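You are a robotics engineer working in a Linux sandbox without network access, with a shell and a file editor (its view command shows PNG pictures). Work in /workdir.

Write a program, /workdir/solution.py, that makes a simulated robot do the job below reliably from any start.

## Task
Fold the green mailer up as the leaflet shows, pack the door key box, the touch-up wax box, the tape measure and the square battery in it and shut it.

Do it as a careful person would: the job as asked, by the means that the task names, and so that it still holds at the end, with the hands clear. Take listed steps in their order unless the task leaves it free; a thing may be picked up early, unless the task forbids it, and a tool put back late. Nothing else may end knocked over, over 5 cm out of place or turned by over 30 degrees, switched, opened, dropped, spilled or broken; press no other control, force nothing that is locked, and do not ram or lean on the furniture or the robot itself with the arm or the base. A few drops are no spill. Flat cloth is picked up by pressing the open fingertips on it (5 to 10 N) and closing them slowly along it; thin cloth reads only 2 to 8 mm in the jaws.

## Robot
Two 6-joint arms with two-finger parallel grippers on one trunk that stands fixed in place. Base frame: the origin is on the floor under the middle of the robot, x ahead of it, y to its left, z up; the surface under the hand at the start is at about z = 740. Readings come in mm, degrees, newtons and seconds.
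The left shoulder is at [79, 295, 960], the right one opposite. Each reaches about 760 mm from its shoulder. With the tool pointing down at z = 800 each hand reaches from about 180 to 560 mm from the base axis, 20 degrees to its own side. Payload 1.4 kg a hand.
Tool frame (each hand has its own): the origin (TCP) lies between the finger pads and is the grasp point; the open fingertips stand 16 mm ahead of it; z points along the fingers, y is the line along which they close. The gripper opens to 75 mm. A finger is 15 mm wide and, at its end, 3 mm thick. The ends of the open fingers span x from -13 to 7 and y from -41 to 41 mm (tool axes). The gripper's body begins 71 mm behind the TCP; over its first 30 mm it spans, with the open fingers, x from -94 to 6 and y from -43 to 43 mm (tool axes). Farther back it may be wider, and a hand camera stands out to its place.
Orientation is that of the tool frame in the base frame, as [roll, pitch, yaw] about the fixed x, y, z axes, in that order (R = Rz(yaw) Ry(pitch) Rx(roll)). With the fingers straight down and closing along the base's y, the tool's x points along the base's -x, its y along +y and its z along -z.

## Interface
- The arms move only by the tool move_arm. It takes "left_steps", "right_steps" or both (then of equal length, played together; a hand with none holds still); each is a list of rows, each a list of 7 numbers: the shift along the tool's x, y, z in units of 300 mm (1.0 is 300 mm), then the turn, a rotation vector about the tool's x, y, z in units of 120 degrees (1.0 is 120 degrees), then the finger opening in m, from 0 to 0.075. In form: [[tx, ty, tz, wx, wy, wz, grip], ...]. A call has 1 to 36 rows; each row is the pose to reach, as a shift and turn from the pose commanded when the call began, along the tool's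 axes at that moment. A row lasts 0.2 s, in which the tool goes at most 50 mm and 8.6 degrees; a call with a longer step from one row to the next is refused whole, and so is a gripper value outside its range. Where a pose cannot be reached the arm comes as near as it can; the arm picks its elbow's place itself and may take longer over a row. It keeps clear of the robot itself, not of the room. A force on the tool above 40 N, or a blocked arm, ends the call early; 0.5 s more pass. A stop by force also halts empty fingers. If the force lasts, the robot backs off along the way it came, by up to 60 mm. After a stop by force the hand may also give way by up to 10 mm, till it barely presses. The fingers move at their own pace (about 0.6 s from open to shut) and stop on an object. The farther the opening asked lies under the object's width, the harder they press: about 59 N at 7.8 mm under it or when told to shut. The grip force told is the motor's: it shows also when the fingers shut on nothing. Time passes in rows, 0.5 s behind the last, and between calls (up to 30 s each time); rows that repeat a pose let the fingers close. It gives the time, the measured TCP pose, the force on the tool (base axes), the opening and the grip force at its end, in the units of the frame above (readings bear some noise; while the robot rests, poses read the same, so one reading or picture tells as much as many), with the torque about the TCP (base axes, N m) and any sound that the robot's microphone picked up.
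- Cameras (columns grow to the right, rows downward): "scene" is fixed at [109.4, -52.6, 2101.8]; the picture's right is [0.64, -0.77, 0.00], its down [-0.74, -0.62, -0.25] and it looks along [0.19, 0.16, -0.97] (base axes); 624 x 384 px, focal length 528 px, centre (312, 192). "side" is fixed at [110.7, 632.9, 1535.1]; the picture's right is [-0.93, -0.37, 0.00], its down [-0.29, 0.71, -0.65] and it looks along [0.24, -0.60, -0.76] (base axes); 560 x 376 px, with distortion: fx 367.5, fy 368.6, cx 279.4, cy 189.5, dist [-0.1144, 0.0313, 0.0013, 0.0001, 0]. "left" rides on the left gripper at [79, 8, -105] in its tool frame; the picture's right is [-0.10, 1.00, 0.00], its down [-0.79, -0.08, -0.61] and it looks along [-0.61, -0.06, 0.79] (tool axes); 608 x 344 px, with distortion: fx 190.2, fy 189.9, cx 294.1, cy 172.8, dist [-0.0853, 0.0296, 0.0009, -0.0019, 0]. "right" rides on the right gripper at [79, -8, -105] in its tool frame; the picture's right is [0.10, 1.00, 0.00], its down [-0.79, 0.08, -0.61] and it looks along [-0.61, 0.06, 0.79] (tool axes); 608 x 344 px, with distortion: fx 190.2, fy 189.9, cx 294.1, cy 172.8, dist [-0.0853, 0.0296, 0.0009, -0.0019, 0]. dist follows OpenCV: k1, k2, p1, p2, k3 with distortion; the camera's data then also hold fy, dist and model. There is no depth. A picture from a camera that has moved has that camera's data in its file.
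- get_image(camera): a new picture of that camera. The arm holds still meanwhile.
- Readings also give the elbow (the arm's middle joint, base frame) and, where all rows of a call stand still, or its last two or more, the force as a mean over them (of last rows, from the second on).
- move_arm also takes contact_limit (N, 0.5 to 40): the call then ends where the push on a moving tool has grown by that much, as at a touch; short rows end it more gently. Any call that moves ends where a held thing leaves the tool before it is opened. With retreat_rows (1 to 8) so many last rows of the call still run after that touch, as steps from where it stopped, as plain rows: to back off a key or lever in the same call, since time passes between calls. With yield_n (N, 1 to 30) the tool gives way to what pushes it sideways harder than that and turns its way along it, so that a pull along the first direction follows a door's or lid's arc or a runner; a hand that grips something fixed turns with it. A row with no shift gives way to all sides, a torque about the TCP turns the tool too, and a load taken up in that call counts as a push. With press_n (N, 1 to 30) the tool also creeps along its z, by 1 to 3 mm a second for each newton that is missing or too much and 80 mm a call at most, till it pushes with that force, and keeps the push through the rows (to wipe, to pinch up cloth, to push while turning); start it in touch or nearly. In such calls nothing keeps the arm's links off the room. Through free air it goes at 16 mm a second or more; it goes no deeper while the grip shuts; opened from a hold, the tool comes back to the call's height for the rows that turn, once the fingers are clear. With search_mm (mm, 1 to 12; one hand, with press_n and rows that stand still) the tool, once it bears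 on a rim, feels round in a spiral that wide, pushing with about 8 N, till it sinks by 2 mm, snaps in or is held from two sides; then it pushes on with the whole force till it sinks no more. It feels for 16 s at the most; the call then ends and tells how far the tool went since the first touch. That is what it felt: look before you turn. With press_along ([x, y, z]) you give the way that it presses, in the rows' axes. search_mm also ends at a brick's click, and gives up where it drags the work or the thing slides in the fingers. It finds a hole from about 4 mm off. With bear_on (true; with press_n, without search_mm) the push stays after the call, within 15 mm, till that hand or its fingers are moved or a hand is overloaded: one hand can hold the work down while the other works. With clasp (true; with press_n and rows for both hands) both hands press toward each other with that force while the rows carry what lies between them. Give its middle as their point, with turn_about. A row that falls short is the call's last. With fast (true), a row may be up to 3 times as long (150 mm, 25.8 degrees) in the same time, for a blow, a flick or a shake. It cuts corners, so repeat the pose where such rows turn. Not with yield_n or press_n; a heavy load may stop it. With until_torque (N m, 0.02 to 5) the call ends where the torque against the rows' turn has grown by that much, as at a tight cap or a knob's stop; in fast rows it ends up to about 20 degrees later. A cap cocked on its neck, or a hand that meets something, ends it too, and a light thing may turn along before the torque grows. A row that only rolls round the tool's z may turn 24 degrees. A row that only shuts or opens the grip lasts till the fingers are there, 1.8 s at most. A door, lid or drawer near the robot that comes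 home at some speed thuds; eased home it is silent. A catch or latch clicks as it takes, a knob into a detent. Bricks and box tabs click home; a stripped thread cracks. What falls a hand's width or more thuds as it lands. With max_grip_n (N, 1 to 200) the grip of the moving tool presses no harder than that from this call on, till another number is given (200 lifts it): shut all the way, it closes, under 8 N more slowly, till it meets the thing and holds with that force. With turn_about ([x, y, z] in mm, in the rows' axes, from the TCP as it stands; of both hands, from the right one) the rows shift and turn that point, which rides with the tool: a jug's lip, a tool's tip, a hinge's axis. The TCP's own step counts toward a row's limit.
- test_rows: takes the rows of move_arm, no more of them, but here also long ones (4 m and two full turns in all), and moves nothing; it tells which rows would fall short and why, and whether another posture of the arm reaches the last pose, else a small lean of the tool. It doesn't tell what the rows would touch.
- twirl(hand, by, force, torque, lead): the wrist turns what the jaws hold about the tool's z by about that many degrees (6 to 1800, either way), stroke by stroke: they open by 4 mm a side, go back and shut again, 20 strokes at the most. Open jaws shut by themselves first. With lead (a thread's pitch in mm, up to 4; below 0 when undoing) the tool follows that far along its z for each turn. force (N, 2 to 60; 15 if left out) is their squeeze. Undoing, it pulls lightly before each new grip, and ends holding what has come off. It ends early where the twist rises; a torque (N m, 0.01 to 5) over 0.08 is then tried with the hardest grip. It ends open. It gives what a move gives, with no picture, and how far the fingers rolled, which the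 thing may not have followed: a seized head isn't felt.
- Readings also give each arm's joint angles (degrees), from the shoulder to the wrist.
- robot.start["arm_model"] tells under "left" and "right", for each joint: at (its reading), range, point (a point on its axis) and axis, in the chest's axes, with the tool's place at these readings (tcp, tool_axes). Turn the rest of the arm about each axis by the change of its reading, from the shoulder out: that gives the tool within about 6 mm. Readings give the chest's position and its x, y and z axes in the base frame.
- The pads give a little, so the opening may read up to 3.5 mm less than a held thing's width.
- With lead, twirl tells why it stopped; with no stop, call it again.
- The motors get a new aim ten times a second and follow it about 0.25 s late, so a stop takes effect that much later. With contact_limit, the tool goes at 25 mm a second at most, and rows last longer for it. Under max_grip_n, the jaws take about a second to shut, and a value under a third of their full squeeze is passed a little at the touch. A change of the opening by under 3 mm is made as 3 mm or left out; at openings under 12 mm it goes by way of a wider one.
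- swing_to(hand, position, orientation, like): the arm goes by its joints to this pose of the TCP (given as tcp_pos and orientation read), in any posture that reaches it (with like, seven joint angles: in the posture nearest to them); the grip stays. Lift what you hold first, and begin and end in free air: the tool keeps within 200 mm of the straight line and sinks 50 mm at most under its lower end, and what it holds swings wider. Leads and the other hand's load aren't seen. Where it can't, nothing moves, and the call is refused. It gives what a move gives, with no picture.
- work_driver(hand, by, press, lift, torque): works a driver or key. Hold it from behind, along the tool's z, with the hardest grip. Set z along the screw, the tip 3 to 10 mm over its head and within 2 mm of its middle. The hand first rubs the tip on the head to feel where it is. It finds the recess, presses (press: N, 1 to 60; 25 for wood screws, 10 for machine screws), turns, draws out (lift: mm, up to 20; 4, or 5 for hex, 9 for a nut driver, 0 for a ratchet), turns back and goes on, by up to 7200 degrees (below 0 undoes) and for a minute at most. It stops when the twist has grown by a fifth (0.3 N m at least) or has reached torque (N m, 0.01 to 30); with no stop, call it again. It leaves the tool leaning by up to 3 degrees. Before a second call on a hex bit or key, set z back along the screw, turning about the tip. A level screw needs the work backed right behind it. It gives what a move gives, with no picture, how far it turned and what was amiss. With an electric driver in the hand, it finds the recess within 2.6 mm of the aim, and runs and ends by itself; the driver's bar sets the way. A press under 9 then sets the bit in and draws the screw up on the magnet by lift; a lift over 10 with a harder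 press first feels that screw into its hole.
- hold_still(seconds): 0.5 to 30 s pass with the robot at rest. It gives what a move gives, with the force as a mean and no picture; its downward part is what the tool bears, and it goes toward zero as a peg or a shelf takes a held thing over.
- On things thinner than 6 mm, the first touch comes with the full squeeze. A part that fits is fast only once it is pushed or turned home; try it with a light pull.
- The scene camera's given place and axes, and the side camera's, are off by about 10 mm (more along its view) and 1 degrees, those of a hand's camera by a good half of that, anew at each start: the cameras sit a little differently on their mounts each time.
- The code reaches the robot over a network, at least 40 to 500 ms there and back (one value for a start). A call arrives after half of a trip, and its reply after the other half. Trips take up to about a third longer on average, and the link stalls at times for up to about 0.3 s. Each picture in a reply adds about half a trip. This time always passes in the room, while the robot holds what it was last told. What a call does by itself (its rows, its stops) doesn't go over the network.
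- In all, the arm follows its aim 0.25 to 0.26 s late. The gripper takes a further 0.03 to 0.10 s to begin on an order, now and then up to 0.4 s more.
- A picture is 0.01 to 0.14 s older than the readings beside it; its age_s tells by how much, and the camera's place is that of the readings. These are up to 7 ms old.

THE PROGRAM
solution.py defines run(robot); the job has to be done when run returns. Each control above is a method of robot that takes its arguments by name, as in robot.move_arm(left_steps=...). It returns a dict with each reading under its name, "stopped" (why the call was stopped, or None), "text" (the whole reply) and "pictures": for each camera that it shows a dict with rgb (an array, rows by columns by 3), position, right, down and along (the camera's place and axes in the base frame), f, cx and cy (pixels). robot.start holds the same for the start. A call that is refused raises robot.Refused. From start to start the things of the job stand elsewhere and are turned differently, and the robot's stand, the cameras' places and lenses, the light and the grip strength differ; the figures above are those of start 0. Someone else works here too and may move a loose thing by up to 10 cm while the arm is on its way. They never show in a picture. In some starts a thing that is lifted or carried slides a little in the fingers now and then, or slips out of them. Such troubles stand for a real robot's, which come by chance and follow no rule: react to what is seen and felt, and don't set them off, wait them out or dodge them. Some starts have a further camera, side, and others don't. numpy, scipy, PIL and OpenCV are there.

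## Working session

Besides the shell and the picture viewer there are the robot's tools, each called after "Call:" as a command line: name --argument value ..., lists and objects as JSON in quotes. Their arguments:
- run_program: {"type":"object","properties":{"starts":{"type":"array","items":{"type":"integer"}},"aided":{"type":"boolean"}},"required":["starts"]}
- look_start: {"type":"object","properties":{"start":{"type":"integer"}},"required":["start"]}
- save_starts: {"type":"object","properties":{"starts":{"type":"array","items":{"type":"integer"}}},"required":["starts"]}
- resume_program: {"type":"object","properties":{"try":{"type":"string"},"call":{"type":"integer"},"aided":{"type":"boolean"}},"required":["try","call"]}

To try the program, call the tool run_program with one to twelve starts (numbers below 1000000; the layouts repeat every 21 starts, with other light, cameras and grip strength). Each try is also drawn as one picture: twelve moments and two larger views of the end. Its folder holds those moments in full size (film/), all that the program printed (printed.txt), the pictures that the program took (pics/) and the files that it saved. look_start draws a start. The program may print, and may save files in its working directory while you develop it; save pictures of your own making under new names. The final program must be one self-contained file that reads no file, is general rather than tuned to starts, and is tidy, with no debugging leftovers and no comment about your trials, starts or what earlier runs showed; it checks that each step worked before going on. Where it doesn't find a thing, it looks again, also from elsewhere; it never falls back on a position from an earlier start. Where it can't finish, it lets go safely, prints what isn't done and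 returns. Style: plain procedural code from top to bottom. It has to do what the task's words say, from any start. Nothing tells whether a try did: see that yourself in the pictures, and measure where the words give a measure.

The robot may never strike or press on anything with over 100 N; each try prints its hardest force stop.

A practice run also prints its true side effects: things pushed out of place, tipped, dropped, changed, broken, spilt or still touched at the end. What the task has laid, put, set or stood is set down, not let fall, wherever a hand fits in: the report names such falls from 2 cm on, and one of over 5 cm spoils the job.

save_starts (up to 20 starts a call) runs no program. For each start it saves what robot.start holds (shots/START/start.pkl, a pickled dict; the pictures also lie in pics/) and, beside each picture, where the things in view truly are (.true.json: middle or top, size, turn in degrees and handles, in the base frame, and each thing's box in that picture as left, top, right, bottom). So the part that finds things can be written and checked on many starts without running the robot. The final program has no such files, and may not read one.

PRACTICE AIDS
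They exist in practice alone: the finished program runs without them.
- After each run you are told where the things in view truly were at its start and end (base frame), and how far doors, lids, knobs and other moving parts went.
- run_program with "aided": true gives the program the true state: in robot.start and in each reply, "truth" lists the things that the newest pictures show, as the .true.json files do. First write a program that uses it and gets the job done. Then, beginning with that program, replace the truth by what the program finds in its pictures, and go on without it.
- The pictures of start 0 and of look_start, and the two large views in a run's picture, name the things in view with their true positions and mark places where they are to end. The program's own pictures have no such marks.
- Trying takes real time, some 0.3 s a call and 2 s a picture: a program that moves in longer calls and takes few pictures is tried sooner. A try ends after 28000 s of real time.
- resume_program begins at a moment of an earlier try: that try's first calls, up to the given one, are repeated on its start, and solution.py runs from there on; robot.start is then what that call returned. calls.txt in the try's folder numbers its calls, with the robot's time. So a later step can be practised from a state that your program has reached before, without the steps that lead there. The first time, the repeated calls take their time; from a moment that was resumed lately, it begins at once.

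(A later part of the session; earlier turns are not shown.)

View /workdir/tmp/m.png

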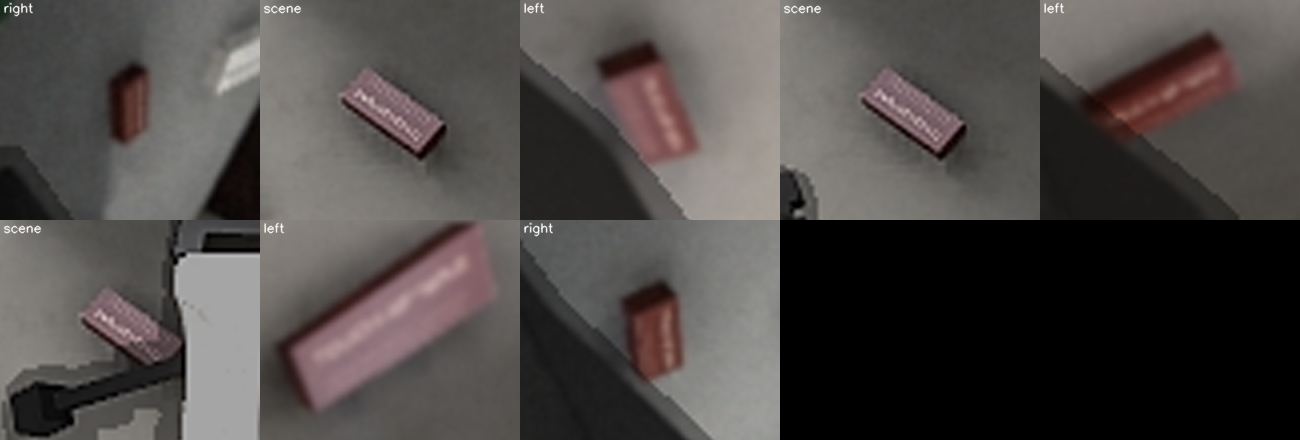

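```bash
cd /workdir; ls; wc -l src/*
```

```text
__pycache__
dev
pics
runs
shots
solution.py
src
start0
tmp
  300 src/a_core.py
   84 src/b_model.py
  360 src/c_see.py
  102 src/c_things.py
  395 src/d_fold.py
  164 src/e_pack.py
  191 src/f_run.py
 1596 total
```

```bash
cd /workdir; cat src/a_core.py src/b_model.py
```

```text
"""Fold the green mailer up, pack the four things in it and shut it.

Lengths are in mm, angles in degrees, poses are 4 x 4 matrices. The box frame has its origin under the middle of the
mailer's base, u toward the right side wall and v toward the lid. A step that goes wrong raises RuntimeError.
"""
import re
from itertools import product

import cv2
import numpy as np
from scipy.spatial.transform import Rotation

HANDS = ('left', 'right')
X, Y, Z = np.eye(3)
TABLE = 740.0
S = {}  # all that the program knows at the moment


def expect(condition, trouble):
    if not condition:
        raise RuntimeError(trouble)


# ---------------------------------------------------------------- geometry

def sin(degrees):
    return np.sin(np.radians(degrees))


def cos(degrees):
    return np.cos(np.radians(degrees))


def wrapped(degrees):
    return (degrees + 180) % 360 - 180


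def unit(vector):
    return np.asarray(vector, float) / (np.linalg.norm(vector) + 1e-12)


def rot(axis, degrees=1.0):
    return cv2.Rodrigues(np.radians(degrees * np.asarray(axis, float)))[0]


def turn_of(T):
    return Rotation.from_matrix(T[:3, :3]).as_rotvec(degrees=True)


def aim(z, x):
    """The orientation with this z axis whose x axis comes nearest to x."""
    z = unit(z)
    x = unit(x - z * np.dot(x, z))
    return np.column_stack([x, np.cross(z, x), z])


def frame(R, p):
    T = np.eye(4)
    T[:3, :3], T[:3, 3] = R, p
    return T


def inv(T):
    return frame(T[:3, :3].T, -T[:3, :3].T @ T[:3, 3])


def apply(T, points):
    return np.asarray(points, float) @ T[:3, :3].T + T[:3, 3]


def shifted(T, by):
    return frame(T[:3, :3], T[:3, 3] + by)


def nudged(T, by):
    return frame(rot(by[3:]) @ T[:3, :3], T[:3, 3] + by[:3])


def blend(A, B, share):
    return frame(A[:3, :3] @ rot(turn_of(inv(A) @ B), share), A[:3, 3] + share * (B[:3, 3] - A[:3, 3]))


def on_table(place):
    """The frame of a place on the table, given as x, y and yaw."""
    return frame(rot(Z, place[2]), [place[0], place[1], TABLE])


def between(table, value):
    return [np.interp(value, table[:, 0], column) for column in table.T]


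def solve(residuals, x, centre, sigma, scale, rounds):
    """Robust Gauss-Newton fit with a Gaussian prior. Gives the estimate and its covariance."""
    prior = 1 / np.asarray(sigma, float) ** 2
    for _ in range(rounds):
        r = residuals(x)
        J = np.array([(residuals(x + 0.01 * e) - r) / 0.01 for e in np.eye(len(x))]).T
        weight = 1 / (scale ** 2 + r ** 2)
        cover = np.linalg.inv(J.T @ (J * weight[:, None]) + np.diag(prior))
        x = x - cover @ (J.T @ (weight * r) + prior * (x - centre))
    return x, cover


# ---------------------------------------------------------------- the arms

LOWEST = np.array([-148, -88, 2, -88, 2, -118])
HIGHEST = np.array([173, 118, 175, 88, 178, 118])
STIFFNESS = np.array([80, 80, 80, 10, 10, 10])  # N m per radian
TIP = np.array([2, 0, 13.5])  # between the fingertips, in the tool frame

# The readings' errors: six joint offsets, the shoulder's place, two sags under gravity, the tool's place and turn.
ERROR_SIGMA = np.array([1.0, 2, 2.5, 3, 2, 1.5, 4, 4, 4, 1.0, 1.5, 0.7, 0.5, 0.7, 0.3, 0.3, 0.3])


def other(hand):
    return HANDS[1 - HANDS.index(hand)]


def side_of(hand):
    return 1 if hand == 'left' else -1


def links(hand, q):
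    """The frames of the upper arm, the forearm, the wrist and the tool at these joint angles."""
    s = side_of(hand)
    upper = frame(rot(Z, -s * q[0]), [60, 300 * s, 960]) @ frame(rot(Y, q[1]), 20 * X)
    fore = upper @ frame(rot(Y, q[2] - 90), 264 * Z)
    wrist = fore @ frame(rot(Y, q[3]), [245, 0, 60])
    flange = wrist @ frame(rot(Z, s * (q[4] - 90)) @ rot(X, -s * q[5]), 74 * X)
    return upper, fore, wrist, flange @ frame(rot(Y, 90), [166.3, 0, -44])


def pose_for(hand, q):
    return links(hand, q)[-1]


def joints_for(hand, T):
    s = side_of(hand)
    wrist = apply(T, [-44, 0, -166.3]) - [60, 300 * s, 960]
    bearing = np.arctan2(wrist[1], wrist[0])
    L = rot(Z, -np.degrees(bearing)) @ T[:3, :3]
    pitch = np.arctan2(-L[2, 2], L[0, 2])
    out, up = np.hypot(*wrist[:2]) - 20 - 74 * np.cos(pitch), wrist[2] + 74 * np.sin(pitch)
    bend = np.arccos(np.clip((out ** 2 + up ** 2 - 264 ** 2 - 252.2 ** 2) / (2 * 264 * 252.2), -1, 1))
    upper = np.arctan2(out, up) - np.arctan2(252.2 * np.sin(bend), 264 + 252.2 * np.cos(bend))
    swing, roll = np.arcsin(np.clip(L[1, 2], -1, 1)), np.arctan2(L[1, 0], L[1, 1])
    return np.degrees([-s * bearing, upper, bend, pitch - upper - bend, s * swing, -s * roll]) + [0, 0, 13.76, 76.24, 90, 0]


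def leeway(hand, T):
    """Degrees left at this pose till a joint's end or the stretched elbow."""
    q = joints_for(hand, T)
    return min(np.min(q - LOWEST), np.min(HIGHEST - q), q[2] - 30)


def gravity_share(q):
    upper, fore = sin(q[1]), sin(q[1] + q[2] - 13.76)
    return np.array([0, upper + 0.57 * fore - 1.3, fore - 0.85, 0, 0, 0])


def joint_error(q, error):
    return error[:6] + gravity_share(q) * np.r_[0, error[9:11], 0, 0, 0]


def true_pose(hand, q, error):
    return shifted(pose_for(hand, q + joint_error(q, error)), error[6:9]) @ nudged(np.eye(4), error[11:])


def joints_to_read(hand, T):
    """What the joints read when the hand truly stands at this pose."""
    error = S['error'][hand]
    q = joints_for(hand, shifted(T @ inv(nudged(np.eye(4), error[11:])), -error[6:9]))
    return q - joint_error(q - error[:6], error)


def reading(hand):
    R = Rotation.from_euler('xyz', S['reply'][hand + '_orientation'], degrees=True).as_matrix()
    return frame(R, S['reply'][hand + '_tcp_pos'])


def where(hand):
    return true_pose(hand, joints_for(hand, reading(hand)), S['error'][hand])


def width(hand):
    return S['reply'][hand + '_gripper_width']


def pressing(hand, T, force):
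    """The pose to ask for so that the fingertips, held up at the pose T, push with this force."""
    q = joints_for(hand, T)
    levers = np.array([apply(pose_for(hand, q + e), TIP) - apply(pose_for(hand, q - e), TIP) for e in np.eye(6)]) / 2
    return pose_for(hand, q + np.degrees(np.degrees(levers @ force) / 1000 / STIFFNESS))


# ---------------------------------------------------------------- moving

def in_rows(last, paths, grips, step, turn):
    """Cut the hands' paths into short rows of pose and opening. A grip is one opening, or one for each pose."""
    rows = {hand: [] for hand in paths}
    for k in range(max(map(len, paths.values()))):
        goal = {hand: path[min(k, len(path) - 1)] for hand, path in paths.items()}
        moves = [inv(last[hand]) @ goal[hand] for hand in paths]
        count = int(max(max(np.linalg.norm(M[:3, 3]) / step, np.linalg.norm(turn_of(M)) / turn) for M in moves) + 1)
        for hand in paths:
            grip = np.ravel(grips.get(hand, S['grip'][hand]))
            opening = float(grip[min(k, len(grip) - 1)])
            rows[hand] += [(blend(last[hand], goal[hand], (i + 1) / count), opening) for i in range(count)]
        last = goal
    return rows


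def play(paths, grips, **options):
    """Send these commanded poses to the robot. If card slips from a pinch and ends the call, go on with the rest."""
    rows = in_rows(S['command'], paths, grips, 48.0, 8.4)
    steps, idle = {}, dict(S['command'])
    for hand in paths:
        moves = [(inv(S['command'][hand]) @ T, opening) for T, opening in rows[hand][:36]]
        steps[hand + '_steps'] = [np.r_[M[:3, 3] / 300, turn_of(M) / 120, opening / 1000].tolist() for M, opening in moves]
        S['command'][hand], S['grip'][hand] = rows[hand][len(moves) - 1]
    reply = S['reply'] = S['robot'].move_arm(**steps, **options)
    S['clicks'] += reply['text'].count('click')
    count, done = len(rows[hand]), 36
    if 'short by' in reply['text']:
        S['astray'] |= set(paths)
    if reply['stopped']:
        S['command'], S['astray'] = {hand: reading(hand) for hand in HANDS}, set(HANDS)
        slip = re.search(r'row (\d+).*left the tool', reply['stopped'])
        if S['carrying'] or not slip:
            S['goal'] = {hand: where(hand) for hand in HANDS}
            raise RuntimeError(reply['stopped'])
        done = min(int(slip.group(1)), count - 1)
        rows = {hand: rows.get(hand, [(idle[hand], S['grip'][hand])] * count) for hand in HANDS}
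    if done < count:
        play({h: [T for T, _ in rows[h][done:]] for h in rows}, {h: [opening for _, opening in rows[h][done:]] for h in rows})


def drive(paths, grips=None, step=25.0, turn=5.0, rest=0, **options):
    """Take the true hands through lists of poses, making up for the joints' errors and friction."""
    commands, openings = {}, {}
    for hand, rows in in_rows(S['goal'], paths, grips or {}, step, turn).items():
        joints = joints_for(hand, reading(hand))
        lead = joints_for(hand, S['command'][hand]) - joints
        commands[hand], openings[hand] = [], []
        for T, opening in rows + rows[-1:] * rest:
            q = joints_to_read(hand, T)
            friction = np.array([0.3, np.clip(1.15 + 0.9 * gravity_share(q)[1], 0.8, 1.4), 0.65, 0.68, 0.7, 0.76])
            moving = np.abs(q - joints) > 0.08
            lead = np.where(moving, friction * np.sign(q - joints), np.clip(lead, -friction, friction))
            joints = np.where(moving, q, joints)
            commands[hand].append(pose_for(hand, np.clip(joints + lead, LOWEST + 1, HIGHEST - 1)))
            openings[hand].append(opening)
        S['goal'][hand] = paths[hand][-1]
    play(commands, openings, **options)


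def move(hand, *poses, grip=None, **options):
    drive({hand: list(poses) or [S['goal'][hand]]}, None if grip is None else {hand: grip}, **options)


def by_joints(hand, *poses):
    """A path from the hand's present goal through these poses, straight in the joints."""
    stops = [joints_for(hand, T) for T in (S['goal'][hand], *poses)]
    return [pose_for(hand, q) for a, b in zip(stops, stops[1:]) for q in np.linspace(a, b, 2 + int(np.abs(b - a).max() / 4.5))[1:]]


def travel(hand, *poses, grip=None):
    move(hand, *by_joints(hand, *poses), grip=grip, step=42, turn=7.5)


def find_command(hand):
    """Learn where the commanded pose is: free joints come to rest evenly on both sides of it."""
    q, rests = joints_for(hand, S['command'][hand]), []
    for sway in (3, -3):
        play({hand: [pose_for(hand, q + sway)] * 2 + [pose_for(hand, q)] * 2}, {})
        rests.append(joints_for(hand, reading(hand)))
    S['command'][hand] = pose_for(hand, np.mean(rests, 0))
    S['goal'][hand] = where(hand)
    S['astray'].discard(hand)


def upright(hand, point, lean):
    """The pose with the tips at this point of the room, the hand leaning toward its own side and its camera toward the robot."""
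    R = aim([0, -side_of(hand) * sin(lean), -cos(lean)], -X)
    return frame(R, point - R @ TIP)


def lookout(hand):
    return upright(hand, [390, 225 * side_of(hand), 965], 30)


def stand_back(*hands):
    """Take the hands to their lookouts, where they are out of the way and their cameras see the mailer."""
    away = [hand for hand in hands if not np.allclose(S['goal'][hand], lookout(hand), atol=0.5)]
    if away:
        drive({hand: by_joints(hand, lookout(hand)) for hand in away}, dict.fromkeys(away, 75), 42, 7.5, rest=1)
    for hand in sorted(S['astray'] & set(hands)):
        find_command(hand)


# ---------------------------------------------------------------- the shapes of the mailer and of the robot

CARD = 2.9
MIDDLE = np.array([0, 55, 0])  # of the flat blank


def mirrored(points):
    return [(-u, v) for u, v in points[::-1]]


def panels():
    """Each panel of the flat blank: its parent, a point and the axis of its crease, and its corners. The base can tip backward."""
    front = [(0.1, -100.5), (5.5, -102), (9.5, -106), (11, -111.5), (85, -111.5), (85, -54)]
    tuck = [(71.5, 216.5), (71.5, 250), (70, 257), (66, 263), (60, 267), (53, 268)]
    ear = [(85, 57), (130, 57), (133, 60.5), (133, 95), (109, 108), (85, 110.5)]
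    wing = [(77, 113), (85, 115), (94, 119.5), (106, 130), (117, 144), (125, 159), (125, 192), (77, 209)]
    table = {'base': ('table', 54 * Y, -X, [(88.3, -54), (88.3, 54), (-88.3, 54), (-88.3, -54)])}
    for name, parent, v, half in (('front', 'base', -54, front), ('back', 'base', 54, [(85, 54), (85, 111.7)]),
                                  ('lid', 'back', 111.7, [(77, 111.7), (77, 216.5)]), ('tuck', 'lid', 216.5, tuck)):
        table[name] = parent, v * Y, np.sign(v) * X, half + mirrored(half)
    for name, parent, u, corners in (
            ('front ear', 'front', 85, [(u, -v) for u, v in ear[::-1]]), ('back ear', 'back', 85, ear), ('wing', 'lid', 77, wing),
            ('outer', 'base', 88.3, [(88.3, -54.3), (146.3, -54.3), (146.3, 54.3), (88.3, 54.3)]),
            ('top', 'outer', 146.3, [(146.3, -51), (153.2, -51), (153.2, 51), (146.3, 51)]),
            ('inner', 'top', 153.2, [(153.2, -50.5), (207.5, -47.5), (207.5, 47.5), (153.2, 50.5)])):
        for s, side in ((1, 'right '), (-1, 'left ')):
            table[side + name] = parent if parent in table else side + parent, s * u * X, -s * Y, corners if s > 0 else mirrored(corners)
    return table


PANELS = panels()
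FOLDS = list(PANELS)


def panel_frames(folds):
    """Where each panel's flat coordinates come to lie in the box frame at these fold angles."""
    frames = {}
    for name in FOLDS:
        parent, crease, axis, _ = PANELS[name]
        R, pivot = rot(axis, folds.get(name, 0.0)), crease + CARD / 2 * Z
        frames[name] = frames.get(parent, np.eye(4)) @ frame(R, pivot - R @ pivot)
    return frames


def rims(spacing=4.5):
    """Points all round each panel: the panel's number, the point and the outward normal."""
    samples = []
    for number, (*_, corners) in enumerate(PANELS.values()):
        corners = np.pad(np.array(corners, float), ((0, 0), (0, 1)))
        for a, b in zip(corners, np.roll(corners, -1, 0)):
            count = max(1, round(np.linalg.norm(b - a) / spacing))
            samples += [(number, a + (i + 0.5) / count * (b - a), unit(np.cross(b - a, Z))) for i in range(count)]
    return map(np.array, zip(*samples))


RIM_PANEL, RIM_POINT, RIM_NORMAL = rims()


def folded(box, folds, points, numbers=RIM_PANEL):
    """Where these points of the numbered panels are in the room."""
    frames = (box @ np.array(list(panel_frames(folds).values())))[numbers]
    return np.einsum('nij,nj->ni', frames[:, :3, :3], points) + frames[:, :3, 3]


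# The outline of a finger as its camera sees it, from the inner face of the jaw.
FINGER = np.array([(-47.1, 1.9, -35.2), (-16.1, -0.2, -0.7), (-3.3, -0.4, 12.8), (5.1, -0.4, 13.4), (8.4, 1.4, 14.5),
                   (7.9, 6.9, -13.9), (8.3, 21.7, -50.3), (11.3, 21.2, -61.0)])

# Balls that fill the upper arm, the forearm, the wrist and the hand: link, centre and radius.
BALLS = np.array([(0, 0, 0, z, 48) for z in range(0, 281, 40)] + [(1, x, 0, 60, 36) for x in range(0, 246, 35)]
                 + [(2, 37, 0, 29, 20), (2, 75, 0, 0, 30), (2, 75, 0, 40, 30), (2, 77, 0, 83, 34), (3, -44, 0, -160, 30), (3, -44, 0, -120, 28)]
                 + [(3, x, y, -84, 18) for x in (-9, -45, -80) for y in (-28, 0, 28)]
                 + [(3, 10, 0, -120, 11), (3, 32, 0, -120, 11), (3, 54, 0, -118, 11), (3, 82, 0, -116, 19)], float)
FINGER_BALLS = np.array([(1, 2, 7, 7), (-6, 3, -12, 12), (-12, 7, -35, 18), (-8, 10, -55, 15), (-40, 6, -55, 15), (-72, 6, -62, 15)], float)


def bulk(hand, T, opening):
    """Centres and radii of the balls that fill an arm with its hand at this pose."""
    frames = links(hand, joints_for(hand, T))
    jaw = FINGER_BALLS[:, :3] + opening / 2 * Y
    centres = [apply(frames[int(ball[0])], ball[1:4]) for ball in BALLS]
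    return np.vstack([centres, apply(T, jaw), apply(T, jaw * [1, -1, 1])]), np.r_[BALLS[:, 4], FINGER_BALLS[:, 3], FINGER_BALLS[:, 3]]
```

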